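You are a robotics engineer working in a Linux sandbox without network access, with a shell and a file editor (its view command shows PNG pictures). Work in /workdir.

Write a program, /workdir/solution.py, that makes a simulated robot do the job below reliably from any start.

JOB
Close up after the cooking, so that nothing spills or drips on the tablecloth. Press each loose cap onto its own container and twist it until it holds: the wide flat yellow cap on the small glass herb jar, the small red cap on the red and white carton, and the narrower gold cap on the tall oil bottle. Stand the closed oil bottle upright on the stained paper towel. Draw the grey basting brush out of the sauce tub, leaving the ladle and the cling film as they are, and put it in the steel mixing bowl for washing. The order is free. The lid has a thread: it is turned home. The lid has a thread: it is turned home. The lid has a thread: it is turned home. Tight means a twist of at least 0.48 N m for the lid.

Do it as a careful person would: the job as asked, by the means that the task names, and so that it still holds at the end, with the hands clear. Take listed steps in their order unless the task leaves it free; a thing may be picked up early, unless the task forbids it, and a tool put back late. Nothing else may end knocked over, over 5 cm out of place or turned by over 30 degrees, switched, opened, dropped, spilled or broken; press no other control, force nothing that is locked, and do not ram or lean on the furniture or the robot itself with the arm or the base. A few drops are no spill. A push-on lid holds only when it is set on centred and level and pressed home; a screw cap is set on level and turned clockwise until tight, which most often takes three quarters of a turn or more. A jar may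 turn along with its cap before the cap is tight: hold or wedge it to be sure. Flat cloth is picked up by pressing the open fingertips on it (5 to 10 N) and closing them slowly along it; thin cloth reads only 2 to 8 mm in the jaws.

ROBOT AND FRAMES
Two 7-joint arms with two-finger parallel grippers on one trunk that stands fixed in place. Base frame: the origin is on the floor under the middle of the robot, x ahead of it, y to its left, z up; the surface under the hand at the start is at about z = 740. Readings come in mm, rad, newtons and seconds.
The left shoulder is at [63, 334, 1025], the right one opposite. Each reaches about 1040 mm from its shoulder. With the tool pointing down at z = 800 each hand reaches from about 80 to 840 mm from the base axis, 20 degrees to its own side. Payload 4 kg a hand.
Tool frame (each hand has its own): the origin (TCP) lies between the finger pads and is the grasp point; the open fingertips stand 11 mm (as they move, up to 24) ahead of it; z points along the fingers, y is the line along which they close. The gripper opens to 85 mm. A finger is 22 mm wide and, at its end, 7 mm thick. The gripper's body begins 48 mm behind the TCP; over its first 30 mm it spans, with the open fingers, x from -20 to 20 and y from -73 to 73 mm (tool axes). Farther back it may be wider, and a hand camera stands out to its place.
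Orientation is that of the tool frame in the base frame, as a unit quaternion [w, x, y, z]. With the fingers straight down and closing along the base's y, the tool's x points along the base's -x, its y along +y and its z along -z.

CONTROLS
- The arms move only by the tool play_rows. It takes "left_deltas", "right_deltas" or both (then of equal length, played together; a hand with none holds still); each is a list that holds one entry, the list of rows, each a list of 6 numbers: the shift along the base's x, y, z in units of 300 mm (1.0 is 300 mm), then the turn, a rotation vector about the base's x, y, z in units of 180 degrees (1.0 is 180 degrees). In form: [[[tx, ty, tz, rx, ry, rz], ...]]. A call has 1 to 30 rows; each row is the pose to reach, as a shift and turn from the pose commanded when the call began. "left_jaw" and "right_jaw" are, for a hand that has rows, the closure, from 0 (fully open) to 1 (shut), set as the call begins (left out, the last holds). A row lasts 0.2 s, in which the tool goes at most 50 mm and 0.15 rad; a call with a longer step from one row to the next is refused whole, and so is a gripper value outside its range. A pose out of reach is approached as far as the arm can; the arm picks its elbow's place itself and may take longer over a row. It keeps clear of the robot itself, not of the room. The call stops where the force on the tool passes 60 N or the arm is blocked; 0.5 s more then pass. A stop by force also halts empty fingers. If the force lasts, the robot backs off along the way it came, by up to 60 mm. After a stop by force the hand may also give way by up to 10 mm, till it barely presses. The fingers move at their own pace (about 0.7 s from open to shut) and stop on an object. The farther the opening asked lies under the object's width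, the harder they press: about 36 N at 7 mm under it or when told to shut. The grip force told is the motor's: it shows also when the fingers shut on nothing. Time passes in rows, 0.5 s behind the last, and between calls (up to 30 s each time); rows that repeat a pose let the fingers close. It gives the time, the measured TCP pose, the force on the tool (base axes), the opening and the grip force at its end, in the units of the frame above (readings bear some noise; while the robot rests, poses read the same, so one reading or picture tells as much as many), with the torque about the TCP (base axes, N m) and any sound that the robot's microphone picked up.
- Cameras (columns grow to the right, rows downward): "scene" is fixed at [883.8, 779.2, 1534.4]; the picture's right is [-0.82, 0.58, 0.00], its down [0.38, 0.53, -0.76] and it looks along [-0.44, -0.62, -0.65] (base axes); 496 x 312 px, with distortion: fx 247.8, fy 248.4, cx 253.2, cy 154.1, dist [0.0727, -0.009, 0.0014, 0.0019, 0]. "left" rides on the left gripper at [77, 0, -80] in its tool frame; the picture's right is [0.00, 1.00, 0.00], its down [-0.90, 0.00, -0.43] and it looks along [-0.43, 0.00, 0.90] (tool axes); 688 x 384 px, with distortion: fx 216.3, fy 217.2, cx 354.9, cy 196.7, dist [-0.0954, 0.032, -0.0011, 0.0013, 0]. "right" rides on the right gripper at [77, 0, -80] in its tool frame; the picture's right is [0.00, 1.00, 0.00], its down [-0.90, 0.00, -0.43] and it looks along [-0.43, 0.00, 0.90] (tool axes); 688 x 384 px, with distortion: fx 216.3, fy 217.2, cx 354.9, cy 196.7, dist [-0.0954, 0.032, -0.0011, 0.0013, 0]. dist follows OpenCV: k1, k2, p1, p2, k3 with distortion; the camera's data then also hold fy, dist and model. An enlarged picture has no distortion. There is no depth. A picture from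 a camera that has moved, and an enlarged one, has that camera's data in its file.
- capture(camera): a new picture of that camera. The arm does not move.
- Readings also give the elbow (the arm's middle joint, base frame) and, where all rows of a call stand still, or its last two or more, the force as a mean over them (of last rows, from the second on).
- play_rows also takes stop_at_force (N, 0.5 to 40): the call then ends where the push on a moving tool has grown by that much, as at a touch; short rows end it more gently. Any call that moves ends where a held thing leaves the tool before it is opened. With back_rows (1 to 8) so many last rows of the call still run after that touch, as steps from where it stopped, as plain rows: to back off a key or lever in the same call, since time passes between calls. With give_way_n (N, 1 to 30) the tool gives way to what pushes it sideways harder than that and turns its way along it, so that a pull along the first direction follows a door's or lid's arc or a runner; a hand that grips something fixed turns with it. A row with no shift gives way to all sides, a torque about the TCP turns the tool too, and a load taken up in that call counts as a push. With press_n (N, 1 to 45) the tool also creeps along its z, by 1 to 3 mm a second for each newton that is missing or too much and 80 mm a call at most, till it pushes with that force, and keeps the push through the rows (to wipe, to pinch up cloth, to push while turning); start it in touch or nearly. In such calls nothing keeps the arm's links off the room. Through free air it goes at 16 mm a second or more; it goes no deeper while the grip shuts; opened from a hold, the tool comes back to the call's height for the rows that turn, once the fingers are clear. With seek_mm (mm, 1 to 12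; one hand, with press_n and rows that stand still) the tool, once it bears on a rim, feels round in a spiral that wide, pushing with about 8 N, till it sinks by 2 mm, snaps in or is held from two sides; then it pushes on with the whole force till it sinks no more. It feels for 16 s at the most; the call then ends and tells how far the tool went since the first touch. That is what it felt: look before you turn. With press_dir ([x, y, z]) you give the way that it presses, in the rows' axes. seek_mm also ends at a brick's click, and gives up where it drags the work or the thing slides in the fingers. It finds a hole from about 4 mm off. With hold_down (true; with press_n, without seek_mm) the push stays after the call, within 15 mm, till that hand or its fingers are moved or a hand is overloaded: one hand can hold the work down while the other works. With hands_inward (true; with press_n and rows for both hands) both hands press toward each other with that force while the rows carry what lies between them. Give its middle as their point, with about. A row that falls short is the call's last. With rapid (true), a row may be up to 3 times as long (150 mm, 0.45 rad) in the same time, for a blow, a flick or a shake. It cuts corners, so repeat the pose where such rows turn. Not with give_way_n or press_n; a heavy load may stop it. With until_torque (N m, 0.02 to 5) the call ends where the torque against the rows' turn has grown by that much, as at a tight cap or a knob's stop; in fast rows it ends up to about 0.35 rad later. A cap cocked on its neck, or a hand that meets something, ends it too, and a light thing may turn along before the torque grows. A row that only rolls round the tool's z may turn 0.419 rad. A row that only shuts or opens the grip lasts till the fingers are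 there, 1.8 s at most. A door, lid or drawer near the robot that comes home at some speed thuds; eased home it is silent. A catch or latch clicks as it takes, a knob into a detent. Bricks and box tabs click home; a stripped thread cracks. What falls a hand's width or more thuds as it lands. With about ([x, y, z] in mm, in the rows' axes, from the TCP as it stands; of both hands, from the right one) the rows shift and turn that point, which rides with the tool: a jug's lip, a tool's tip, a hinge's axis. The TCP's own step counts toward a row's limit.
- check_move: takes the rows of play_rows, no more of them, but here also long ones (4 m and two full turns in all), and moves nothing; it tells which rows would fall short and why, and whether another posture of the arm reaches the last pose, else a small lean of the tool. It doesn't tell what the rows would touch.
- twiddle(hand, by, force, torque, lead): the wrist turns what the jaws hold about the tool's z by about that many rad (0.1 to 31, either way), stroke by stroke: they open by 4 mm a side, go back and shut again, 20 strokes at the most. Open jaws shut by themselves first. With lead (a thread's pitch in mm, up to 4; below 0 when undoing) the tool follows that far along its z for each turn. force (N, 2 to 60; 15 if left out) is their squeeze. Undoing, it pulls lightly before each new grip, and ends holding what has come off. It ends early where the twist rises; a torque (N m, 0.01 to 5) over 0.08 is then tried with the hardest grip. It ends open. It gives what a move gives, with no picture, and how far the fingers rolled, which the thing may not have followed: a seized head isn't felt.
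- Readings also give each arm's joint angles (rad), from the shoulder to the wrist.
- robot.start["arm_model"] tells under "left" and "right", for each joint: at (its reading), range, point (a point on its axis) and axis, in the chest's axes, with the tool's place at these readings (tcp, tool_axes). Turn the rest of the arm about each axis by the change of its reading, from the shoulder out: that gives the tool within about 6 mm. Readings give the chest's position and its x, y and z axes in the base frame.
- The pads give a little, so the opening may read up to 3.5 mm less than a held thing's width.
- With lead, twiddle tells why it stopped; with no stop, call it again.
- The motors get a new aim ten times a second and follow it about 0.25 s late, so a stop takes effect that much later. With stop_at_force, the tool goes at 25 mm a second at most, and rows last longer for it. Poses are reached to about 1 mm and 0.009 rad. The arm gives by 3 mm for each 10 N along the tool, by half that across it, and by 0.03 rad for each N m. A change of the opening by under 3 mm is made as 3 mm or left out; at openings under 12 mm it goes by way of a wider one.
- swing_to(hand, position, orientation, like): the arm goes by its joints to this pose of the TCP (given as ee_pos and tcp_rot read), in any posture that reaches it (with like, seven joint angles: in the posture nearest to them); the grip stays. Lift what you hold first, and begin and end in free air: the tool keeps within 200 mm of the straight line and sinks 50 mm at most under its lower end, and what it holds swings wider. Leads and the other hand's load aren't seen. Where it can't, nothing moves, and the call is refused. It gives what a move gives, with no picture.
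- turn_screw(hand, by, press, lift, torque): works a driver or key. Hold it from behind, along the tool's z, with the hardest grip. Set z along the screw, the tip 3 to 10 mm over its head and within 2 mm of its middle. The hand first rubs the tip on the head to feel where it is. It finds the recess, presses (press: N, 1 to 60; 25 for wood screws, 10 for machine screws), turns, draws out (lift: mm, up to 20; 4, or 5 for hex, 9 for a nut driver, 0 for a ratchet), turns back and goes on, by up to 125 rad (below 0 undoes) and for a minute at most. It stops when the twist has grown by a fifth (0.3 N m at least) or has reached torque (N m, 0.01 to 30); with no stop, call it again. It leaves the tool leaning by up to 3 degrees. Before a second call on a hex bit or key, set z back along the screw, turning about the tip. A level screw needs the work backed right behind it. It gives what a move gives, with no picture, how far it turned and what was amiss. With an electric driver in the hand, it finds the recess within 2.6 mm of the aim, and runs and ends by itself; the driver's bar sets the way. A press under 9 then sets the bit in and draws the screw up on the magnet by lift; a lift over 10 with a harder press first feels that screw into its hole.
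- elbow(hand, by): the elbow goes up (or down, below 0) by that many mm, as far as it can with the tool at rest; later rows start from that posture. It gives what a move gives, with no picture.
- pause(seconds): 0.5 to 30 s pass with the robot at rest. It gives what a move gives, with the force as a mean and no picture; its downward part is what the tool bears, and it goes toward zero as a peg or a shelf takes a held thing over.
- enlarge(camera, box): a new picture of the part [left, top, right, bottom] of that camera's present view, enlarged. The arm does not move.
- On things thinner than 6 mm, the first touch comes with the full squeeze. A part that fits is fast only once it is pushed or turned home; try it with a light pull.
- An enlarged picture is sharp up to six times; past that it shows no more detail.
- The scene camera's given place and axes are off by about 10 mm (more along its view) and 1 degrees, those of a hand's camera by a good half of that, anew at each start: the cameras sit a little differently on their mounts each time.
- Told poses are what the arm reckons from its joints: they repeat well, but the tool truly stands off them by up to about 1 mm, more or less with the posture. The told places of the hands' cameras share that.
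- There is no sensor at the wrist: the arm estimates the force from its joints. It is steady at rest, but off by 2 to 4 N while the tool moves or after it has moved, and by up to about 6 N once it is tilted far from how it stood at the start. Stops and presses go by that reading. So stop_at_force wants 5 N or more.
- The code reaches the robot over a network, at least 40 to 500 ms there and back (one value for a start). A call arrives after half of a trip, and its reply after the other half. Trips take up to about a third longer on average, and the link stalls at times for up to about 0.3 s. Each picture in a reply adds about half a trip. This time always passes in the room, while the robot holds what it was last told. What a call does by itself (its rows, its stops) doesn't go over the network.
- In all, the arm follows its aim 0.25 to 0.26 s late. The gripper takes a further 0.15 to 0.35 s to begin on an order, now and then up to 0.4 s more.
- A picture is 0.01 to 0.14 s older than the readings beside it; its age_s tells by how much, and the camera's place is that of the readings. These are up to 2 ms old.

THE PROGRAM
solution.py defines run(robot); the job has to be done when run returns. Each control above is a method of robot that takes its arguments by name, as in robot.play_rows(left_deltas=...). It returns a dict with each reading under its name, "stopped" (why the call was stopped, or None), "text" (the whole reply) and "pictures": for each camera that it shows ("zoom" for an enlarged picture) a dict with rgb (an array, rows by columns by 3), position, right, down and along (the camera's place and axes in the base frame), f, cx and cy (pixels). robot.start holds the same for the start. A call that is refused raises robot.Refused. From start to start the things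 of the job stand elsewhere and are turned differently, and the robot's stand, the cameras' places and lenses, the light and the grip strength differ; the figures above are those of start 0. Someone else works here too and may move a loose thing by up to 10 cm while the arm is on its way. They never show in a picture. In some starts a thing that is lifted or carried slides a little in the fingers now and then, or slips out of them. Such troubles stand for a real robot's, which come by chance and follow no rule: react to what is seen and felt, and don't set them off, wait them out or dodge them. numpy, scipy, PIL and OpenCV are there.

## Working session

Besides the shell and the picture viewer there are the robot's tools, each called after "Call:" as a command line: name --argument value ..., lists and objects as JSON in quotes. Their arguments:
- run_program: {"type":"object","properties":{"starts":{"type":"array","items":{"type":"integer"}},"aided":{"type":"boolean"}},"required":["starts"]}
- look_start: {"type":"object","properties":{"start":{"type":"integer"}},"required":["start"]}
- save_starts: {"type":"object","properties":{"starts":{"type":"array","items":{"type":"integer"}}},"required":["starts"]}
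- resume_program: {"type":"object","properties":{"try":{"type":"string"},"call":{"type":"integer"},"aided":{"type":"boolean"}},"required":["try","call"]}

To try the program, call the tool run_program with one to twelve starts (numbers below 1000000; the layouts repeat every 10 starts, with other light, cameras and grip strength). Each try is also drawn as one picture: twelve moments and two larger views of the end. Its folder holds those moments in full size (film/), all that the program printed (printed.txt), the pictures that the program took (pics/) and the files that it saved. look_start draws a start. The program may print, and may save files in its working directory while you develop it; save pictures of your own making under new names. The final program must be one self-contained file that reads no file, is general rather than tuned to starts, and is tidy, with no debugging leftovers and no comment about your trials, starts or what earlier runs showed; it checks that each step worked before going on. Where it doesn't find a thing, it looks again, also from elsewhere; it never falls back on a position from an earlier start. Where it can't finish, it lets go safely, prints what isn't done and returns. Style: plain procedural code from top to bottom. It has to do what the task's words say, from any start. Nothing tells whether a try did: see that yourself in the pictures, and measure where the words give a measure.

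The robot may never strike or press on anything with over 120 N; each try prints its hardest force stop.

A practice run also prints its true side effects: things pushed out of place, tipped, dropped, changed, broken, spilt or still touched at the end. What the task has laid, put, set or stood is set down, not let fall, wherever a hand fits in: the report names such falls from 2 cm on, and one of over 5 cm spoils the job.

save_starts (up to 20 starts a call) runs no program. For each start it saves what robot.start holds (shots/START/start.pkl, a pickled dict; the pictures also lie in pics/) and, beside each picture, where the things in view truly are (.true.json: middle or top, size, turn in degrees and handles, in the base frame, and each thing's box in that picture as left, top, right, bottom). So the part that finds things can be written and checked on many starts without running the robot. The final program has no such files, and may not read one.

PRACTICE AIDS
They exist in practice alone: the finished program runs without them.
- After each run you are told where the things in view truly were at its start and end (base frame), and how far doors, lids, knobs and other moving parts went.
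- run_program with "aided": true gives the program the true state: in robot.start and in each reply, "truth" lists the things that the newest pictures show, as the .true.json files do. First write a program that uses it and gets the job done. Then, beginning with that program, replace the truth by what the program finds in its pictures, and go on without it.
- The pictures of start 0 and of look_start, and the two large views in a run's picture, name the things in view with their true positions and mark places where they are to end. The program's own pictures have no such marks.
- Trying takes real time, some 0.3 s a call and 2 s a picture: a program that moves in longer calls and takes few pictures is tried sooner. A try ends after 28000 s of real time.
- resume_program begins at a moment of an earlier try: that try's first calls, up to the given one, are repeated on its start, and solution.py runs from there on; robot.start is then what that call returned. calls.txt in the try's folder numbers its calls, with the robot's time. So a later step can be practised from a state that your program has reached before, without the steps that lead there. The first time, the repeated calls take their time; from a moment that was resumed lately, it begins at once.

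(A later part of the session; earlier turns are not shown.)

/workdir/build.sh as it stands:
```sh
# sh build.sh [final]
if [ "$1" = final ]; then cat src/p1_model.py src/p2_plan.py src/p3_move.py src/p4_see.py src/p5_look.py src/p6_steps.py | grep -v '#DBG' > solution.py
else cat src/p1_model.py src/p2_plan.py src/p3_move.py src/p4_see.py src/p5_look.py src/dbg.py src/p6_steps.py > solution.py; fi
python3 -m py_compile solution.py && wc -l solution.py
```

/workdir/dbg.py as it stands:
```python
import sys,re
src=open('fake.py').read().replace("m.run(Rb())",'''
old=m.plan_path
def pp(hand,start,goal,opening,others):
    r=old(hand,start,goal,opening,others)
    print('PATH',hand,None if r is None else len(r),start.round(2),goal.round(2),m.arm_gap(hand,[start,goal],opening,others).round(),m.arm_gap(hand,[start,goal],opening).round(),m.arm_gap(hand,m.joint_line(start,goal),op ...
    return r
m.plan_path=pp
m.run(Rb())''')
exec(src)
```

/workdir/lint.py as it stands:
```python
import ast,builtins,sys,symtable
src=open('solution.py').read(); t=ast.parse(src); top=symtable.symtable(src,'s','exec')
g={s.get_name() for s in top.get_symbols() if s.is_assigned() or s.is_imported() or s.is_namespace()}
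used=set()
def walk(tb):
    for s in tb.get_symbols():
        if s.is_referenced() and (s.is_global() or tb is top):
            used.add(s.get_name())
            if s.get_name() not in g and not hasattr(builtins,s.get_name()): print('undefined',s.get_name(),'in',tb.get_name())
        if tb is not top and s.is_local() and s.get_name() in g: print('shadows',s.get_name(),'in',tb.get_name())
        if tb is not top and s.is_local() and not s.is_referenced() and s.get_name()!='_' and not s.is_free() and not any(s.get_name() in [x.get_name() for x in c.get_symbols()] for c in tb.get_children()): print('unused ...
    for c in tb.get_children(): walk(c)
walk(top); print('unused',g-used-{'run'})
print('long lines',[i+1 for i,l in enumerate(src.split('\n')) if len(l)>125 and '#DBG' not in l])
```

```bash
cd /workdir && cat src/p4_see.py src/p5_look.py
```

```text
# ---------------------------------------------------------------- reading pictures

def lens_pose(picture):
    """Place and axes (right, down, along) of the camera, with its mount's measured error taken out."""
    axes = np.array([picture["right"], picture["down"], picture["along"]], float).T
    error = S[picture["hand"]]["camera"]
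    return picture["position"] + axes @ error[:3], axes @ turned(error[3:], 1.0)


def project(picture, points):
    place, axes = lens_pose(picture)
    seen = (np.asarray(points, float) - place) @ axes
    x, y = (seen[..., k] / np.maximum(seen[..., 2], 1.0) for k in range(2))
    if picture.get("dist") is not None:
        k1, k2, p1, p2, _ = picture["dist"]
        r2 = np.minimum(x * x + y * y, 4.0)
        gain = 1 + k1 * r2 + k2 * r2 * r2
        x, y = x * gain + 2 * p1 * x * y + p2 * (r2 + 2 * x * x), y * gain + p1 * (r2 + 2 * y * y) + 2 * p2 * x * y
    return np.stack([picture["cx"] + picture["f"] * x, picture["cy"] + picture.get("fy", picture["f"]) * y], -1)


def on_level(picture, pixel, height):
    """Where the ray through a pixel of an enlarged picture is that high over the table."""
    place, axes = lens_pose(picture)
    ray = axes @ [pixel[0] - picture["cx"], pixel[1] - picture["cy"], picture["f"]]
    return (place + ray * (TABLE + height - place[2]) / ray[2])[:2]


def developed(picture, hand):
    """The picture with its colours as shares of the tablecloth's white."""
    rgb = np.asarray(picture["rgb"], np.float32)
    least = cv2.blur(rgb, (5, 5)).min(2)
    low, high = np.percentile(least, (80, 96))
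    white = np.median(rgb[(least >= low) & (least <= high)], axis=0)
    cast = S[hand].setdefault("cast", white / white.mean())
    return dict(picture, hand=hand, rgb=rgb / (cast * white.mean()))


def colours(picture, points):
    """The colours that a picture shows at a grid of points; NaN outside it."""
    pixels = project(picture, points).astype(np.float32)
    return cv2.remap(picture["rgb"], pixels, None, cv2.INTER_LINEAR, borderValue=(np.nan,) * 3)


def ramp(values, zero, one):
    return np.clip((values - zero) / (one - zero), 0, 1)


def likeness(rgb, kind):
    """How much colours look like a kind of surface, from 0 to 1."""
    logs = np.log(rgb + 0.05)
    red, yellow, light = logs[..., 0] - logs[..., 1], logs[..., 1] - logs[..., 2], rgb.mean(-1)
    if kind == "red":
        return ramp(red, 0.3, 0.6) * ramp(yellow, 0.3, 0.18)
    if kind == "yellow":
        return ramp(yellow, 0.25, 0.5) * ramp(red, 0.06, 0.13) * ramp(red, 0.45, 0.35)
    if kind == "lemon":
        return ramp(yellow, 0.5, 1.0) * ramp(red, 0.06, 0.13) * ramp(red, 0.45, 0.35)
    if kind == "herbs":
        return ramp(yellow, 0.12, 0.3) * ramp(red, 0.06, -0.01)
    if kind == "glass":
        return ramp(yellow - red, 0.0, 0.08) * ramp(light, 0.85, 0.65) * ramp(red, 0.16, 0.1)
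    if kind == "bore":
        return ramp(light, 0.38, 0.24) * ramp(red, 0.0, 0.04) * ramp(red, 0.22, 0.15) * ramp(yellow, 0.26, 0.18)
    if kind == "slate":
        return ramp(red + yellow, -0.03, -0.1) * ramp(light, 0.9, 0.75) * ramp(light, 0.25, 0.4)
    if kind == "paper":
        return ramp(rgb[..., 0], 0.8, 1.15)
    if kind == "light":
        return rgb.max(-1)
    plain = ramp(np.hypot(red, yellow), 0.22, 0.12)
    return plain * (ramp(light, 0.5, 0.75) if kind == "white" else ramp(light, 0.7, 0.4))


def level_map(pictures, xs, ys, height, kind):
    """The likeness on a level grid, as a mean over the pictures in which steep views count most."""
    points = np.stack(np.broadcast_arrays(xs[:, None], ys, TABLE + height), -1)
    total, weights = 0.0, 1e-3
    for picture in pictures:
        like = likeness(colours(picture, points), kind)
        rays = picture["position"] - points
        weight = np.isfinite(like) * (rays[..., 2] / np.linalg.norm(rays, axis=-1)) ** 2
        total, weights = total + weight * np.nan_to_num(like), weights + weight
    return (total / weights).astype(np.float32)


def stencil(bands, reach, yaw):
    """Weights on a square grid that take the mean over each band round a core of the thing."""
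    u = reach[:, None] * np.cos(yaw) + reach * np.sin(yaw)
    v = reach * np.cos(yaw) - reach[:, None] * np.sin(yaw)
    total = 0.0
    for (middle, long, wide, taper), inner, outer, weight in bands:
        a, b = np.abs(u - middle) - long, np.abs(v) - wide - taper * (u - middle)
        distance = np.hypot(np.maximum(a, 0), np.maximum(b, 0)) + np.minimum(np.maximum(a, b), 0)
        step = reach[1] - reach[0]
        band = ramp(distance, inner - step / 2, inner + step / 2) * ramp(distance, outer + step / 2, outer - step / 2)
        total = total + weight * band / band.sum()
    return total.astype(np.float32)


def search(pictures, marks, low, high, step, yaws=(0.0,), rises=(0.0,), barred=()):
    """The best fit of a thing's marks between two corners on the table: [x, y, yaw], rise and score."""
    size = max(np.hypot(abs(core[0]) + core[1], core[2]) + outer for _, _, core, _, outer, _ in marks)
    rim = int(size / step) + 1
    wide_xs, wide_ys = (low[k] + step * np.arange(-rim, int((high[k] - low[k]) / step) + rim + 1) for k in range(2))
    xs, ys = wide_xs[rim:-rim], wide_ys[rim:-rim]
    penalty = sum(9.0 * (np.hypot(xs[:, None] - x, ys - y) < 30) for x, y, _ in barred)
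    layers = sorted({mark[:2] for mark in marks})
    maps = {rise: [level_map(pictures, wide_xs, wide_ys, height + rise, kind) for height, kind in layers] for rise in rises}
    best = None
    for yaw in yaws:
        stencils = [stencil([mark[2:] for mark in marks if mark[:2] == layer], step * np.arange(-rim, rim + 1), yaw)
                    for layer in layers]
        for rise in rises:
            scores = sum(cv2.matchTemplate(a, b, cv2.TM_CCORR) for a, b in zip(maps[rise], stencils)) - penalty
            if best is None or scores.max() > best[0].max():
                best = scores, yaw, rise
    scores, yaw, rise = best
    i, j = np.unravel_index(scores.argmax(), scores.shape)
    hill = np.maximum(scores - scores[i, j] + 0.06, 0) * (np.hypot(xs[:, None] - xs[i], ys - ys[j]) < 10 * step)
    return [hill.sum(1) @ xs / hill.sum(), hill.sum(0) @ ys / hill.sum(), yaw], rise, float(scores[i, j])


def search_near(pictures, marks, place, reach, step, **options):
    return search(pictures, marks, np.subtract(place[:2], reach), np.add(place[:2], reach), step, **options)


# A mark is a band that should look like a kind of surface (or, with a weight below 0, should not):
# height, kind, core, inner and outer distance from the core, weight. A core is a point or a level
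# quadrangle: its middle along the thing, half length, half width and taper.
POINT = (0, 0, 0, 0)


def patch(height, kind, radius, inner, outer, core=POINT):
    return [(height, kind, core, -200, radius, 1.0), (height, kind, core, inner, outer, -1.0)]


def border(height, kind, radius, band, weight=1.0, core=POINT):
    return [(height, kind, core, radius - band, radius, weight), (height, kind, core, radius, radius + band, -weight)]


FROM_AFAR = {
    "bottle": [(height, "glass", POINT, -1, radius, 1 / 6)
               for height, radius in ((20, 24), (80, 24), (140, 24), (190, 24), (240, 10), (275, 10))],
    "carton": [(121, "red", POINT, 17, 24, 1.0), (121, "red", POINT, 52, 64, -1.0)],
    "jar": patch(66, "herbs", 10, 26, 36) + patch(106, "yellow", 16, 26, 36),
    "bowl": [(110, "dark", POINT, 70, 106, 1.0), (110, "dark", POINT, 118, 140, -1.0)],
    "yellow cap": patch(18, "lemon", 17, 24, 32),
    "gold cap": patch(20, "yellow", 13, 20, 28),
    "red cap": patch(11, "red", 10, 18, 28),
}
FROM_NEAR = {
    "bottle": border(268, "bore", 8.3, 3, 0.6) + border(288, "light", 10.3, 2, 0.5)
    + [(195, "glass", POINT, 20, 29, 0.4), (195, "glass", POINT, -1, 9, -0.4)],
    "carton": [(122, "red", POINT, 11, 15.8, -1.0), (122, "red", POINT, 15.8, 19, 1.0)],
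    "jar": border(88, "herbs", 12.5, 2),
    "bowl": border(110, "dark", 109, 8),
    "yellow cap": border(18, "yellow", 18.8, 3),
    "gold cap": border(20, "yellow", 15.6, 3),
    "red cap": border(11, "red", 12.8, 3),
}
CAPPED = {
    "bottle": border(294, "yellow", 15.8, 3),
    "carton": [(138, "red", POINT, 10, 12.5, 0.7), (122, "red", POINT, 14.6, 15.8, -0.7),
               (122, "red", POINT, 17, 22, 0.3), (122, "red", POINT, 47, 52, -0.3)],
    "jar": border(106, "yellow", 19, 3),
}
OUTLINES = {"bottle": border(195, "white", 11, 3, -1.0, (0, 20, 20, 0)),
            "carton": border(121, "red", 0, 4, 1.0, (0, 37, 23.5, 0))}
TOWEL = patch(0, "paper", 0, 0, 40, (0, 125, 114, 0))
# The brush's head and bristles, lying flat and on edge, measured from the middle of the head's neck.
BRUSH_VIEWS = (border(9, "slate", 0, 7, 0.6, (-17, 26, 16, -0.19)) + border(9, "dark", 0, 7, 0.4, (-64, 20, 19, 0)),
               border(15, "slate", 0, 7, 0.6, (-17, 26, 9, 0)) + border(15, "dark", 0, 7, 0.4, (-64, 20, 8, 0)))


def blanked(pictures, shapes):
    """The pictures with upright prisms blanked out, so that neither they nor what they cover count."""
    angles = np.linspace(0, 2 * np.pi, 16, endpoint=False) + 0.01
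    circle = np.c_[np.cos(angles), np.sin(angles)]
    pictures = [dict(picture, rgb=picture["rgb"].copy()) for picture in pictures]
    for picture in pictures:
        for x, y, yaw, long, wide, corner, height in shapes:
            plan = np.sign(circle) * (long - corner, wide - corner) + circle * (corner + 4)
            plan = plan @ turned(UP, yaw)[:2, :2].T + (x, y)
            corners = project(picture, [at(point, z) for point in plan for z in (0, height)])
            cv2.fillConvexPoly(picture["rgb"], cv2.convexHull(corners.astype(np.int32)), (np.nan,) * 3)
    return pictures


def fit_camera(hand, pictures):
    """Find how a hand camera sits on its mount from pictures of the yellow cap; returns the misfit in mm."""
    height, radius = CAPS["yellow cap"][1], 19.13
    angles, radii = np.linspace(0, 2 * np.pi, 90), np.arange(0.05, 26, 0.1)
    spokes = np.array([heading(angle) for angle in angles])[:, None] * radii[:, None]
    S[hand]["camera"], sights = np.zeros(6), []
    for picture in pictures:
        middle = at(search_near([picture], FROM_NEAR["yellow cap"], THINGS["yellow cap"], 35, 0.4)[0], height)
        seen = 0.1 * np.median(np.nansum(likeness(colours(picture, middle + spokes), "yellow"), axis=1))
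        sights.append((project(picture, middle), seen / (picture["position"][2] - middle[2])))

    def misfits(values):
        S[hand]["camera"] = values[:6] * (1, 1, 1, 0.002, 0.002, 0.002)
        rows = [(*(on_level(picture, pixel, height) - values[6:]),
                 3 * (size * (lens_pose(picture)[0][2] - TABLE - height) - radius))
                for picture, (pixel, size) in zip(pictures, sights)]
        return np.r_[np.ravel(rows), values[:6] / 20]

    best = least_squares(misfits, np.r_[np.zeros(6), THINGS["yellow cap"][:2]]).x
    return np.abs(misfits(best)[:-6]).max()


# ---------------------------------------------------------------- looking

def capture(hand):
    picture = act("capture", camera=hand)["pictures"][hand]
    save(picture, "wide")  #DBG
    return developed(picture, hand)


def enlarge(hand, point, span):
    """An enlarged picture of about span mm round a point."""
    pos, rot = pose(hand)
    lens = dict(S["robot"].start["pictures"][hand], hand=hand, position=pos + rot @ CAMERA,
                **dict(zip(("right", "down", "along"), CAMERA_AXES @ rot.T)))
    u, v = project(lens, point)
    half = max(span / 2 * lens["f"] / ((point - lens["position"]) @ lens["along"]), 32)
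    box = np.clip((u - half * 1.3, v - half, u + half * 1.3, v + half), 0, np.shape(lens["rgb"])[1::-1] * 2)
    picture = act("enlarge", camera=hand, box=box.astype(int).tolist())["pictures"]["zoom"]
    save(picture, "zoom")  #DBG
    return developed(picture, hand)


def hover(hand, point, yaw=None, heights=(200, 280, 360, 430), room=25):
    """Bring a hand's camera straight above a point."""
    yaw = yaw_of(pose(hand)[1]) if yaw is None else yaw
    for height in heights:
        for turn in (0, 0.5, -0.5, 1, -1, 1.6, -1.6, 2.3, -2.3, 3.1):
            rot = from_above(yaw + turn)
            pos = point + UP * height - rot @ CAMERA
            if gap_to_room(placed(hand_and_load(hand, jaw_width(hand)), pos, rot))[0] > room:
                q = free_posture(hand, pos, rot, room)
                if q is not None and abs(q[6]) < 2.7:
                    return go(hand, pos, rot, q)
    raise Trouble(f"the {hand} hand has no place to look at {np.round(point)} from")


def require(*names):
    for name in names:
        if name not in THINGS:
            raise Trouble(f"the {name} is not to be seen")


def examine(name, yaw=None):
    """Measure a thing from straight above, and see whether it wears its cap; returns the picture, or None."""
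    hand = "left" if THINGS[name][1] > S["middle"] + 170 else "right"
    hand = "right" if still_held("left") or still_held("right") else hand
    if S[OTHER[hand]]["grip"] is None and np.hypot(*(pose(OTHER[hand])[0][:2] - THINGS[name][:2])) < 250:
        park(OTHER[hand])
    for _ in range(3):
        aim = at(THINGS[name], TOP_HEIGHT[name])
        if name == "bowl":
            hover(hand, aim, yaw, (280, 360))
            picture, step = capture(hand), 1.5
        else:
            hover(hand, aim, yaw)
            picture, step = enlarge(hand, aim, 130), 0.4
        fits = [search_near([picture], marks[name], aim, 45, step) for marks in (FROM_NEAR, CAPPED) if name in marks]
        best = int(np.argmax([score for _, _, score in fits]))
        place, _, score = fits[best]
        note("examine", name, np.round(place, 1), [round(f[2], 2) for f in fits])  #DBG
        if score < 0.42:
            return None
        if name in OUTLINES:
            turns = np.arange(0, np.pi if name == "carton" else np.pi / 2, 0.03)
            turn = search_near([picture], OUTLINES[name], place, 1, 1, yaws=turns)[0][2]
            place[2] = THINGS[name][2] + wrapped(turn - THINGS[name][2], np.pi)
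        THINGS[name], S["capped"][name] = place, best == 1
        if np.hypot(*(place[:2] - aim[:2])) < 8 * step / 0.4:
            return picture
    return None


def locate(name, yaw=None):
    require(name)
    picture = examine(name, yaw)
    if picture is None:
        raise Trouble(f"the {name} is no longer where it was")
    return picture


def look_from_above(hand, shift):
    places, pictures = LOOKOUTS[hand], []
    for place in places[::-1] if hand == "left" or pose(hand)[0][1] > places[1][1] else places:
        go_high(hand, np.add(place, shift))
        pictures.append(capture(hand))
    return pictures


def look_round(shift):
    """Pictures of the whole table from high above."""
    for hand in HANDS:
        raise_hand(hand)
    try:
        pictures = look_from_above("left", shift)
    except Trouble:
        park("right")
        pictures = look_from_above("left", shift)
    return pictures + look_from_above("right", shift)


def find_table(pictures):
    """The table's near edge, and the towel, which tells where along the table the dishes stand."""
    xs = np.arange(100, 500, 2.0)
    white = np.median(level_map(pictures, xs, np.arange(-700, 300, 10.0), 0, "white"), axis=1)
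    edge = xs[np.argmax(np.cumsum(0.5 - white))]
    towel, _, score = search(pictures, TOWEL, (edge + 100, -200), (edge + 250, 500), 4)
    note("towel", edge, np.round(towel), round(score, 2))  #DBG
    if score < 0.25:
        raise Trouble("the towel is not to be seen")
    THINGS["towel"] = towel
    S.update(edge=edge, middle=towel[1] - 238, towel_score=score)


def follow_towel(pictures):
    """Take up a new place of the towel where it shows there as plainly as at first."""
    place, _, score = search_near(pictures, TOWEL, THINGS["towel"], 110, 4)
    note("towel", np.round(place), round(score, 2))  #DBG
    if score > 0.85 * S["towel_score"]:
        THINGS["towel"] = place


def sight(name, pictures, barred=()):
    """The likeliest place of a thing in pictures from high above, or None."""
    low, high = (S["edge"] - 10, -850), (S["edge"] + 340, S["middle"] + (100 if name == "bowl" else 380))
    place, _, score = search(pictures, FROM_AFAR[name], low, high, 4, barred=barred)
    note("find", name, np.round(place), round(score, 2))  #DBG
    return place if score > 0.2 else None


def calibrate(hand):
    """Look at the yellow cap from two heights and two opposite sides to learn how a camera sits."""
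    park(OTHER[hand])
    aim, pictures = at(THINGS["yellow cap"], TOP_HEIGHT["yellow cap"]), []
    for height, yaw in ((400, -1.57), (200, -1.57), (200, 1.57), (400, 1.57)):
        hover(hand, aim, yaw, (height, height + 60, height + 160), 40)
        pictures.append(enlarge(hand, aim, 120))
    misfit = fit_camera(hand, pictures)
    note("calibrated", hand, S[hand]["camera"].round(3), round(misfit, 2))  #DBG
    if not misfit < 0.9:
        S[hand]["camera"] = np.zeros(6)
        raise Trouble(f"the pictures of the {hand} camera do not agree")


def calibrate_cameras(shift):
    """Find the things roughly, calibrate both hand cameras and then measure the table."""
    views = pictures = look_round(shift)
    find_table(pictures)
    for name in FROM_AFAR:
        place = sight(name, pictures)
        if place is not None:
            THINGS[name] = place
        pictures = blanked(pictures, prisms([name]))
    require("bottle", "yellow cap")
    for hand in HANDS:
        calibrate(hand)
    THINGS.clear()
    find_table(views)
    S["calibrated"] = True


def find(name, pictures):
    """Search the pictures for a thing, and look closely at any likely place where it was not known to be."""
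    known, barred = THINGS.pop(name, None), []
    while name not in THINGS and len(barred) < 3:
        place = sight(name, pictures, barred)
        if place is None:
            return
        if known is not None and np.hypot(place[0] - known[0], place[1] - known[1]) < 15:
            THINGS[name] = known
            return
        THINGS[name] = place[:2] + [0.0 if known is None else known[2]]
        if examine(name) is None:
            barred.append(THINGS.pop(name))


def is_loose(name):
    """Whether a thing should be on the table, being neither in hand nor on its container."""
    in_hand = still_held("right") and S["right"]["grip"]["name"] == name
    return not in_hand and not any(cap == name and S["capped"].get(container) for container, cap in CAP_OF.items())


def survey():
    """Bring all that is known of the table up to date, looking from further places for what is missing."""
    missing = list(FROM_AFAR)
    for shift in LOOKOUT_SHIFTS:
        pictures = look_round(shift)
        follow_towel(pictures)
        for name in FROM_AFAR:
            if not is_loose(name):
                THINGS.pop(name, None)
            elif name in missing:
                find(name, pictures)
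            pictures = blanked(pictures, prisms([name]))
        S["views"] = pictures
        for container, cap in CAP_OF.items():
            if container in THINGS and cap not in THINGS and is_loose(cap):
                examine(container)
        missing = [name for name in FROM_AFAR if name not in THINGS and is_loose(name)]
        if not missing:
            return


def cap_has_slid(cap):
    """Whether the cap in the right hand no longer reaches to both ends of its place between the fingers."""
    diameter, height = CAPS[cap]
    foot = tip_length(diameter) + TOP_GRIPS[cap][1]
    near, far = np.array([diameter / 2, 0, foot]), np.array([-diameter / 2, 0, foot - height])
    along = (far - near) / np.linalg.norm(far - near)
    points = np.array([near + 5.3 * along, far - 1.2 * along])[:, None] + np.linspace(-2, 2, 9)[:, None] * [0, 1, 0]
    pos, rot = pose("right")
    logs = np.log(colours(enlarge("right", pos + rot @ [0, 0, 12], 75), pos + points @ rot.T).mean(1) + 0.01)
    tints = logs[:, 0] - logs[:, 1] if cap == "red cap" else logs[:, 1] - logs[:, 2]
    note("in hand", cap, tints.round(2))  #DBG
    return not tints.min() > 0.3


def find_brush():
    """Find the brush's neck and the heading of its handle in pictures of the whole table."""
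    for shift in LOOKOUT_SHIFTS:
        pictures = look_round(shift) if any(shift) else S["views"]
        fits = [search(pictures, marks, (S["edge"], -850), (S["edge"] + 520, S["middle"] + 650), 4,
                       yaws=np.radians(np.arange(0, 360, 15)), rises=(10, 40, 70, 100)) for marks in BRUSH_VIEWS]
        place, height, score = max(fits, key=lambda fit: fit[2])
        note("find brush", np.round(place, 1), height, [round(fit[2], 2) for fit in fits])  #DBG
        if score > 0.3:
            S["brush"] = (at(place, height), place[2])
            return
    raise Trouble("the brush is not to be seen")


def locate_brush(hand):
    """Measure the brush from both sides."""
    neck, yaw = S["brush"]
    pictures, fits = [], []
    for side in (-55, 55):
        hover(hand, neck - 30 * heading(yaw) + side * heading(yaw + np.pi / 2), heights=(270, 350, 430))
        pictures.append(enlarge(hand, neck - 30 * heading(yaw), 260))
    for marks in BRUSH_VIEWS:
        place, height, _ = search_near(pictures, marks, neck, 36, 2, yaws=yaw + np.radians(np.arange(-25, 26, 5)),
                                       rises=neck[2] - TABLE + np.arange(-24, 25, 6))
        fits.append(search_near(pictures, marks, place, 4, 0.8, yaws=place[2] + np.radians(np.arange(-4, 5, 2)),
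                                rises=height + np.arange(-6, 7, 1.5)))
    place, height, score = max(fits, key=lambda fit: fit[2])
    note("brush", np.round(place, 2), height, [round(fit[2], 2) for fit in fits])  #DBG
    if score < 0.4:
        raise Trouble("the brush is no longer where it was")
    S["brush"] = (at(place, max(height, 9)), place[2])


def brush_is_in_bowl():
    score = search_near([locate("bowl")], patch(40, "slate", 11, 32, 42), THINGS["bowl"], 80, 2)[2]
    note("in bowl", round(score, 2))  #DBG
    return score > 0.4
```

```bash
cd /workdir && cat src/dbg.py src/p6_steps.py
```

```text
def save(p, tag):
    import pickle, os
    S["n"] = S.get("n", 0) + 1
    pickle.dump({"pic": p, "pose": {h: pose(h) for h in HANDS}, "things": dict(THINGS), "w": {h: jaw_width(h) for h in HANDS}, "cam": {h: (S[h]["camera"], S[h].get("cast")) for h in HANDS}}, open(f"d{S['n']:03d}_{tag}.pkl", "wb"))
def note(*a):
    with open("notes.txt", "a") as f: print(S["now"]["time_s"], f"#{S.get('n', 0)}c{S.get('calls', 0)}", *a, file=f)
def log(tag, h="right"):
    r = S["now"]
    ex = [l for l in r['text'].split('\n') if not l.startswith(('left_', 'right_', 'time_s', 'chest', 'left joints', 'right joints', 'stopped', 'head pan'))]
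    note(tag, h[0], r[h + '_ee_pos'], 'F', r[h + '_wrist_force'], 'Tz', r['right_torque'][2], r['left_torque'][2],
          'w', r[h + '_width'], r[h + '_grip_force'], (r['stopped'] or '')[:70], ex or "")
def heard(r):
    S["calls"] = S.get("calls", 0) + 1
    ex = [l for l in r['text'].split('\n') if any(w in l.lower() for w in ('sound', 'heard', 'thud', 'click', 'crack', 'left the tool'))]
    if ex: note("HEARD call", S["calls"], ex)


# ---------------------------------------------------------------- taking and letting go

def squeeze(hand):
    """Shut the fingers on what the hand has come for, gently on the carton."""
    grip = S[hand]["grip"]
    grip["shut"] = grip["width"] - 5 if grip["name"] == "carton" else 0.0
    got = set_jaws(hand, grip["shut"])
    log("took " + grip["name"], hand)  #DBG
    under, over = {"brush": (8, 8)}.get(grip["name"], (3.5, 1.2) if grip["name"] in CAPS else (4.5, 4.5))
    if not still_held(hand) or not -under < got - grip["width"] < over:
        raise Trouble(f"the {grip['name']} is not in the fingers")


def approach(hand, name, grip):
    """Bring the open fingers round a thing by the planned way."""
    set_jaws(hand, grip["opening"])
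    go(hand, grip["before"], grip["rot"], grip["q"])
    S[hand]["grip"] = dict(grip, name=name)
    back = grip["before"] - grip["pos"]
    move(hand, grip["pos"] + back * (28 if name in CAPS else 55) / np.linalg.norm(back), grip["rot"])
    move(hand, grip["pos"], grip["rot"], stop_at_force=12)
    settle(hand, grip["pos"], grip["rot"])


def take(hand, name, grip):
    approach(hand, name, grip)
    squeeze(hand)


def take_from_above(name, plan):
    """Plan a grip, measure the thing with the hand turned as for that grip, plan again and take it."""
    grip = plan()
    locate(name, grip and grip["yaw"])
    grip = plan()
    if grip is None:
        raise Trouble(f"no room to take the {name}")
    take("right", name, grip)
    return grip


def lower(hand, pos, rot, margin=20.0):
    """Bring what the hand carries down until it bears, about where the tool is at that pose."""
    if pose(hand)[0][2] > pos[2] + margin:
        move(hand, pos + margin * UP, rot, pace=25)
    travel(hand, [pos - margin * UP], [rot], pace=3, stop_at_force=7)
    log("lowered", hand)  #DBG
    S[hand]["load"] = NOTHING


def release(hand):
    """Open the fingers and draw them away as they came."""
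    grip, S[hand]["grip"], S[hand]["load"] = S[hand]["grip"], None, NOTHING
    if grip is not None:
        set_jaws(hand, grip["opening"])
        pos, rot = pose(hand)
        back = grip["before"] - grip["pos"]
        back = rot @ grip["rot"].T @ back if back[:2].any() else back
        for share in (1, 0.6, 0.25):
            clear = pos + share * back + (1 - share) * 130 * UP
            if follow(hand, joints(hand), [(pos + clear) / 2, clear], rot) is not None:
                break
        travel(hand, [clear], [rot], pace=25)


def back_off():
    """Stand down a container and let go of all that bears on the table; a lifted cap or brush stays in hand."""
    for hand in HANDS[::-1]:
        grip, (pos, rot) = S[hand]["grip"], pose(hand)
        lifted = still_held(hand) and len(S[hand]["load"]) > 0
        if lifted and grip["name"] not in CAP_OF:
            travel(hand, [pos + 50 * UP], [rot], stop_at_force=25)
            continue
        if lifted:
            travel(hand, [np.r_[pos[:2], grip["pos"][2] - 20]], [rot], pace=4, stop_at_force=7)
        release(hand)


def put_down():
    """Return a cap or brush that is still in hand to where it was picked up."""
    for hand in HANDS[::-1]:
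        grip = S[hand]["grip"]
        if still_held(hand):
            go(hand, grip["before"], grip["rot"], grip["q"])
            lower(hand, grip["pos"], grip["rot"])
            if grip["name"] in CAPS:
                THINGS[grip["name"]] = [grip["pos"][0], grip["pos"][1], 0.0]
        release(hand)
        if grip is not None:
            park(hand)


# ---------------------------------------------------------------- containers

def carry(hand, name, goal, spins):
    """Lift a gripped container, carry it low over the table and stand it down."""
    route = plan_carry(hand, joints(hand), name, S[hand]["grip"]["width"], goal, spins, LIFTS)
    if route is None:
        raise Trouble(f"no way to carry the {name}")
    S[hand]["load"] = np.array([[0.0, 0.0, 0.0, 20.0]])
    stopped = travel(hand, route["tcps"][:1], route["tools"][:1], pace=12)
    log("lifted %s %d" % (name, route["lift"]), hand)  #DBG
    stopped = stopped or travel(hand, route["tcps"][1:], route["tools"][1:], pace=20)
    log("carried " + name, hand)  #DBG
    if stopped or not still_held(hand):
        del THINGS[name]
        raise Trouble(f"carrying the {name}: {stopped or 'it has slipped'}")
    lower(hand, route["tcps"][-1] - route["lift"] * UP, route["tools"][-1])
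    THINGS[name] = [goal[0], goal[1], THINGS[name][2] + route["spin"]]
    release(hand)
    locate(name)


def move_container(name, place):
    """Move a container along the table with the right hand."""
    grip = take_from_above(name, lambda: plan_shift(name, place, GRIP_ROOM - 2, LIFTS[:2])
                           or plan_shift(name, place, GRIP_ROOM - 2, LIFTS[2:]))
    carry("right", name, place, [grip["spin"]])


def make_room(name):
    """Move containers aside until the cap can be gripped and its container held; returns the hold."""
    cap = CAP_OF[name]
    for _ in range(5):
        hold = (cap not in THINGS or plan_top_grip(cap, GRIP_ROOM)) and plan_hold(name, HOLD_ROOM)
        room = None if hold else plan_room(name)
        if room is None:
            break
        note("room", room)  #DBG
        S["homes"].setdefault(room[0], THINGS[room[0]])
        move_container(*room)
    return hold or hold_for(name)


def hold_for(name):
    hold = plan_hold(name, HOLD_ROOM - 4)
    if hold is None:
        raise Trouble(f"no room to hold the {name}")
    return hold


def stand_bottle():
    if not still_held("left"):
        locate("bottle")
        make_room("bottle")
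        park("right")
        take("left", "bottle", hold_for("bottle"))
    park("right")
    along = pose("left")[1][:, 2]
    carry("left", "bottle", THINGS["towel"], np.radians([-90, -110, -70, -130]) - np.arctan2(along[1], along[0]))


# ---------------------------------------------------------------- caps

def roll_hand(angle, pace, sink=0.0, **options):
    """Turn the right hand clockwise about the upright."""
    count = int(abs(angle) / pace) + 1
    return play("right", np.linspace(0, 1, count + 1)[1:, None] * [0, 0, -sink / 300, 0, 0, -angle / np.pi], **options)


def on_rim(name):
    """Where the right TCP is when the foot of the cap that it holds is level with the container's rim."""
    diameter, tips = TOP_GRIPS[CAP_OF[name]]
    return at(THINGS[name], TOP_HEIGHT[name] + tips + tip_length(diameter))


def depth_on(name):
    return on_rim(name)[2] - pose("right")[0][2]


def over_mouth(name, hold):
    """The right hand's pose and posture a little over a container, ready to twist."""
    pos, rot = on_rim(name) + 40 * UP, from_above(hold["twist"]["yaw"])
    return pos, rot, inverse("right", pos, rot, hold["twist"]["q"])[0][0]


def check_cap(cap):
    if not still_held("right") or cap_has_slid(cap):
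        raise Trouble(f"the {cap} has slipped in the fingers")


def press_home(name):
    """Press the cap down over the neck, feeling for it if the cap bears on the rim."""
    for options in ({}, {"seek_mm": 5}, {}):
        play("right", np.zeros((2 if options else 12, 6)), press_n=10, **options)
        log("press %.1f %s" % (depth_on(name), options))  #DBG
        if -2.5 < depth_on(name) - CAP_DEPTH[name] < 6:
            return
    raise Trouble(f"the {CAP_OF[name]} does not go over the neck of the {name}")


def set_cap_on(name, hold):
    """Pick the cap up, lower it onto its container, hold that and press the cap over the neck."""
    cap = CAP_OF[name]
    grip = take_from_above(cap, lambda: plan_top_grip(cap, GRIP_ROOM - 2))
    del THINGS[cap]
    S["right"]["load"] = np.array([[0.0, 0.0, 15.0, 21.0]])
    move("right", grip["pos"] + 40 * UP)
    locate(name, hold["twist"]["yaw"])
    check_cap(cap)
    hold = hold_for(name)
    z = hold["rot"][:, 2]; note(f"hold {name} az{np.degrees(np.arctan2(z[1], z[0])):.0f} dip{np.degrees(np.arcsin(-z[2])):.0f} {'up' if hold['rot'][2, 0] > 0 else 'dn'} z{hold['pos'][2] - 740:.0f} w{hold['width']:.0f} st{hold['twist']['stroke']:.1f} used {hold['twist']['used']:.1f} yaw {hold['twist']['yaw']:.2f}")  #DBG
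    pos, rot, q = over_mouth(name, hold)
    go("right", pos, rot, q)
    check_cap(cap)
    move("right", on_rim(name) + 4 * UP, rot, pace=15, stop_at_force=12)
    settle("right", on_rim(name) + 4 * UP, rot)
    if not travel("right", [on_rim(name) - (CAP_DEPTH[name] + 9) * UP], [rot], pace=2, stop_at_force=7):
        raise Trouble(f"the {name} is not under its cap")
    log("touch %.1f" % depth_on(name))  #DBG
    check_cap(cap)
    take("left", name, hold)
    press_home(name)
    S["right"]["load"], S["turned"][name] = NOTHING, 0.0
    return hold


def grip_loose_cap(name):
    """Hold a container whose cap already sits on it, and grip the cap."""
    locate(name)
    hold, diameter = hold_for(name), CAPS[CAP_OF[name]][0]
    before, rot, q = over_mouth(name, hold)
    approach("right", CAP_OF[name], {"pos": on_rim(name) - CAP_DEPTH[name] * UP, "before": before, "rot": rot, "q": q,
                                     "width": diameter, "opening": diameter + 12})
    take("left", name, hold)
    squeeze("right")
    play("right", np.zeros((2, 6)), press_n=10, seek_mm=3)
    return hold


def regrip(name, angle):
    """Let go of the cap, turn the hand by that angle and grip it again."""
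    set_jaws("right", CAPS[CAP_OF[name]][0] + 10)
    roll_hand(angle, 0.3)
    roll_hand(0, 1, sink=CAP_DEPTH[name] - depth_on(name))
    squeeze("right")


def twist_between_hands():
    """The twist on the cap, as the mean of what the two hands feel."""
    return (S["now"]["right_torque"][2] - S["now"]["left_torque"][2]) / 2


def twist_home(name, twist):
    """Turn the cap clockwise, stroke by stroke, until it is tight."""
    rest, used, total, slow, felt = twist_between_hands(), twist["used"], 0.0, 0, []
    while total < 4 * np.pi and slow < 14:
        if twist["stroke"] - used < 0.1:
            regrip(name, -used)
            rest, used = (rest + twist_between_hands()) / 2, 0.0
        before = yaw_of(pose("right")[1])
        reply = roll_hand(0.06, 0.031) if slow else roll_hand(twist["stroke"] - used, 0.1, until_torque=0.35)
        if not (still_held("right") and still_held("left")):
            raise Trouble(f"the {name} or its cap has left the fingers")
        step = wrapped(before - yaw_of(pose("right")[1]))
        used, total = used + step, total + step
        felt.append(twist_between_hands() - rest)
        log("twist %.2f depth %.1f felt %.2f" % (total, depth_on(name), felt[-1]))  #DBG
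        if np.mean(felt[-2:]) > TIGHT - 0.05 and felt[-1] > TIGHT:
            break
        slow = slow + 1 if reply["stopped"] or max(felt[-2:]) > 0.25 or slow == 1 else 0
    S["turned"][name] = S["turned"].get(name, 0.0) + total
    if np.mean(sorted(felt)[-2:]) < TIGHT_ENOUGH:
        raise Trouble(f"the cap of the {name} does not come tight")
    print(f"The cap of the {name} is tight: {max(felt):.2f} N m after {S['turned'][name]:.1f} rad.")


def close(name):
    require(name)
    if S["capped"][name]:
        locate(name)
    if not S["capped"][name]:
        require(CAP_OF[name])
    hold = make_room(name)
    hold = grip_loose_cap(name) if S["capped"][name] else set_cap_on(name, hold)
    S["capped"][name] = True
    twist_home(name, hold["twist"])
    release("right")
    locate(name)
    if not S["capped"][name]:
        raise Trouble(f"the cap is not on the {name}")
    S["done"].add(name)
    if name == "bottle":
        stand_bottle()
    release("left")


# ---------------------------------------------------------------- brush

def plan_brush_grip(hand):
    """A grip from above, or None: on the handle, or on the thicker neck where a rim lies close under the brush."""
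    neck, yaw = S["brush"]
    height = neck[2] - TABLE
    on_handle = [(at(neck + reach * heading(yaw), 3 if height < 25 else height - 8), 10.0) for reach in (24, 50)]
    for rot in from_above(yaw + np.array([np.pi, 0])):
        for tips, width in [(neck - 2 * UP, 29.0)] if height > 60 else on_handle:
            pos = tips + tip_length(width) * UP
            q = free_posture(hand, pos + 130 * UP, rot)
            way = None if q is None else follow(hand, q, [pos + 60 * UP, pos], rot)
            if way is not None and np.abs(way[:, 6]).max() < 2.8 and \
                    gap_to_prisms(arm_spheres(hand, way, width + 20), prisms(THINGS)).min() > 4:
                return {"pos": pos, "before": pos + 130 * UP, "rot": rot, "q": q, "width": width, "opening": width + 20}
    return None


def lift_brush(hand):
    """Pick the brush up; returns its neck and its axes in the tool frame."""
    locate_brush(hand)
    (neck, yaw), grip = S["brush"], plan_brush_grip(hand)
    if grip is None:
        raise Trouble("the brush is out of reach")
    take(hand, "brush", grip)
    reaches = np.arange(-70, 180, 20)
    S[hand]["load"] = np.c_[(neck + reaches[:, None] * heading(yaw) - grip["pos"]) @ grip["rot"], np.where(reaches < 10, 20, 10)]
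    move(hand, grip["pos"] + 30 * UP, pace=8)
    move(hand, grip["before"], pace=25)
    log("lifted brush", hand)  #DBG
    if not still_held(hand):
        raise Trouble("the brush has slipped")
    return grip["rot"].T @ (neck - grip["pos"]), grip["rot"].T @ turned(UP, yaw)


def plan_laying(hand, held, places):
    """The first of the places for the brush (neck, yaw, slope) that the hand can serve: it and the hand's pose."""
    opening = S[hand]["grip"]["opening"]
    for neck, yaw, slope in places:
        rot = turned(UP, yaw) @ turned([0, 1, 0], -slope) @ held[1].T
        pos = neck - rot @ held[0]
        if gap_to_bowl(placed(hand_spheres(opening), pos + np.outer([-12, 20, 60], UP), [rot] * 3)) < 6:
            continue
        q = free_posture(hand, pos + 145 * UP, rot)
        way = None if q is None else follow(hand, q, [pos + 60 * UP, pos], rot)
        if way is not None and np.abs(way[:, 6]).max() < 2.8 and \
                gap_to_prisms(arm_spheres(hand, way, opening), prisms(set(THINGS) - {"bowl"})).min() > 15:
            return (neck, yaw), pos, rot, q
    raise Trouble("no room to lay the brush down")


def lay_brush(hand, held, places):
    S["brush"], pos, rot, q = plan_laying(hand, held, places)
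    note("lay", S["brush"])  #DBG
    go(hand, pos + 145 * UP, rot, q)
    if not still_held(hand):
        raise Trouble("the brush has slipped")
    lower(hand, pos, rot, 25)
    release(hand)


def places_in_bowl():
    """Bristles on the bottom and handle on the rim, pointing away from the other things if it can."""
    yaws = sorted(np.radians(np.arange(-180, 180, 20)), key=lambda yaw: -np.cos(yaw + 1.3))
    return [(at(THINGS["bowl"], 56) + 26 * heading(yaw), yaw, 0.58) for yaw in yaws]


def places_on_towel():
    return [(at(THINGS["towel"], 10) + [-10, -20, 0], yaw, 0.0) for yaw in (-0.95, -0.75, -1.2, 0.0, 3.14, 2.25, 0.75)]


def move_brush():
    """Bring the brush to the bowl; where that takes another hand or grip, it goes by way of the stained towel."""
    if not brush_is_in_bowl():
        find_brush()
        if plan_brush_grip("right") is None:
            park("right")
            lay_brush("left", lift_brush("left"), places_on_towel())
            park("left")
        held = lift_brush("right")
        locate("bowl")
        lay_brush("right", held, places_in_bowl() + places_on_towel())
        neck, yaw = S["brush"]
        THINGS["brush"] = [*(neck + 75 * heading(yaw))[:2], yaw]
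        if not brush_is_in_bowl():
            del THINGS["brush"]
            raise Trouble("the brush is not in the bowl")
    S["done"].add("brush")


# ---------------------------------------------------------------- the job

def open_steps():
    """What is still to do, in order: what is amiss, the step that mends it and its arguments."""
    steps = [] if "brush" in S["done"] else [("the brush is not in the bowl", move_brush, ())]
    steps += [(f"the {name} is not closed", close, (name,)) for name in CAP_OF
              if name not in S["done"] or not S["capped"].get(name)]
    if not {"bottle", "towel"} <= set(THINGS) or np.abs(np.subtract(THINGS["bottle"], THINGS["towel"])[:2]).max() > 65:
        steps.append(("the bottle is not on the towel", stand_bottle if "bottle" in S["done"] else None, ()))
    for name, home in reversed(list(S["homes"].items())):
        away = np.subtract(THINGS.get(name, home), home)
        if name != "bottle" and (np.hypot(*away[:2]) > 25 or abs(wrapped(away[2], np.pi)) > 0.25):
            steps.append((f"the {name} is not back in its place", move_container, (name, home)))
    return steps


def run(robot):
    S.update(robot=robot, now=robot.start, edge=200.0, middle=0.0, wary=False, calibrated=False,
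             capped={}, turned={}, homes={}, done=set())
    load_arms(robot.start)
    tried = []
    for attempt in range(6 * TRIES):
        try:
            if not S["calibrated"]:
                calibrate_cameras(LOOKOUT_SHIFTS[attempt % len(LOOKOUT_SHIFTS)])
            back_off()
            survey()
            put_down()
            steps = [step for step in open_steps() if step[1] and tried.count(step[0]) < TRIES]
            if not steps:
                break
            lack, step, arguments = steps[0]
            tried.append(lack)
            note("STEP", lack)  #DBG
            step(*arguments)
        except (Trouble, robot.Refused) as trouble:
            note("TROUBLE", trouble)  #DBG
            print(f"Looking again: {trouble}.")
    for step, arguments in ((back_off, ()), (put_down, ()), (park, ("left",)), (park, ("right",))):
        try:
            step(*arguments)
        except (Trouble, robot.Refused) as trouble:
            print(f"While clearing the hands: {trouble}.")
    undone = [lack for lack, _, _ in open_steps()]
    print("Not done: " + "; ".join(undone) + "." if undone else "Done.")
```

```bash
cd /workdir && sh build.sh && python3 lint.py | grep -E "undefined|^unused \{|long"
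```

```text
1640 solution.py
long lines [298, 343, 432, 1206, 1211, 1216, 1532]
```

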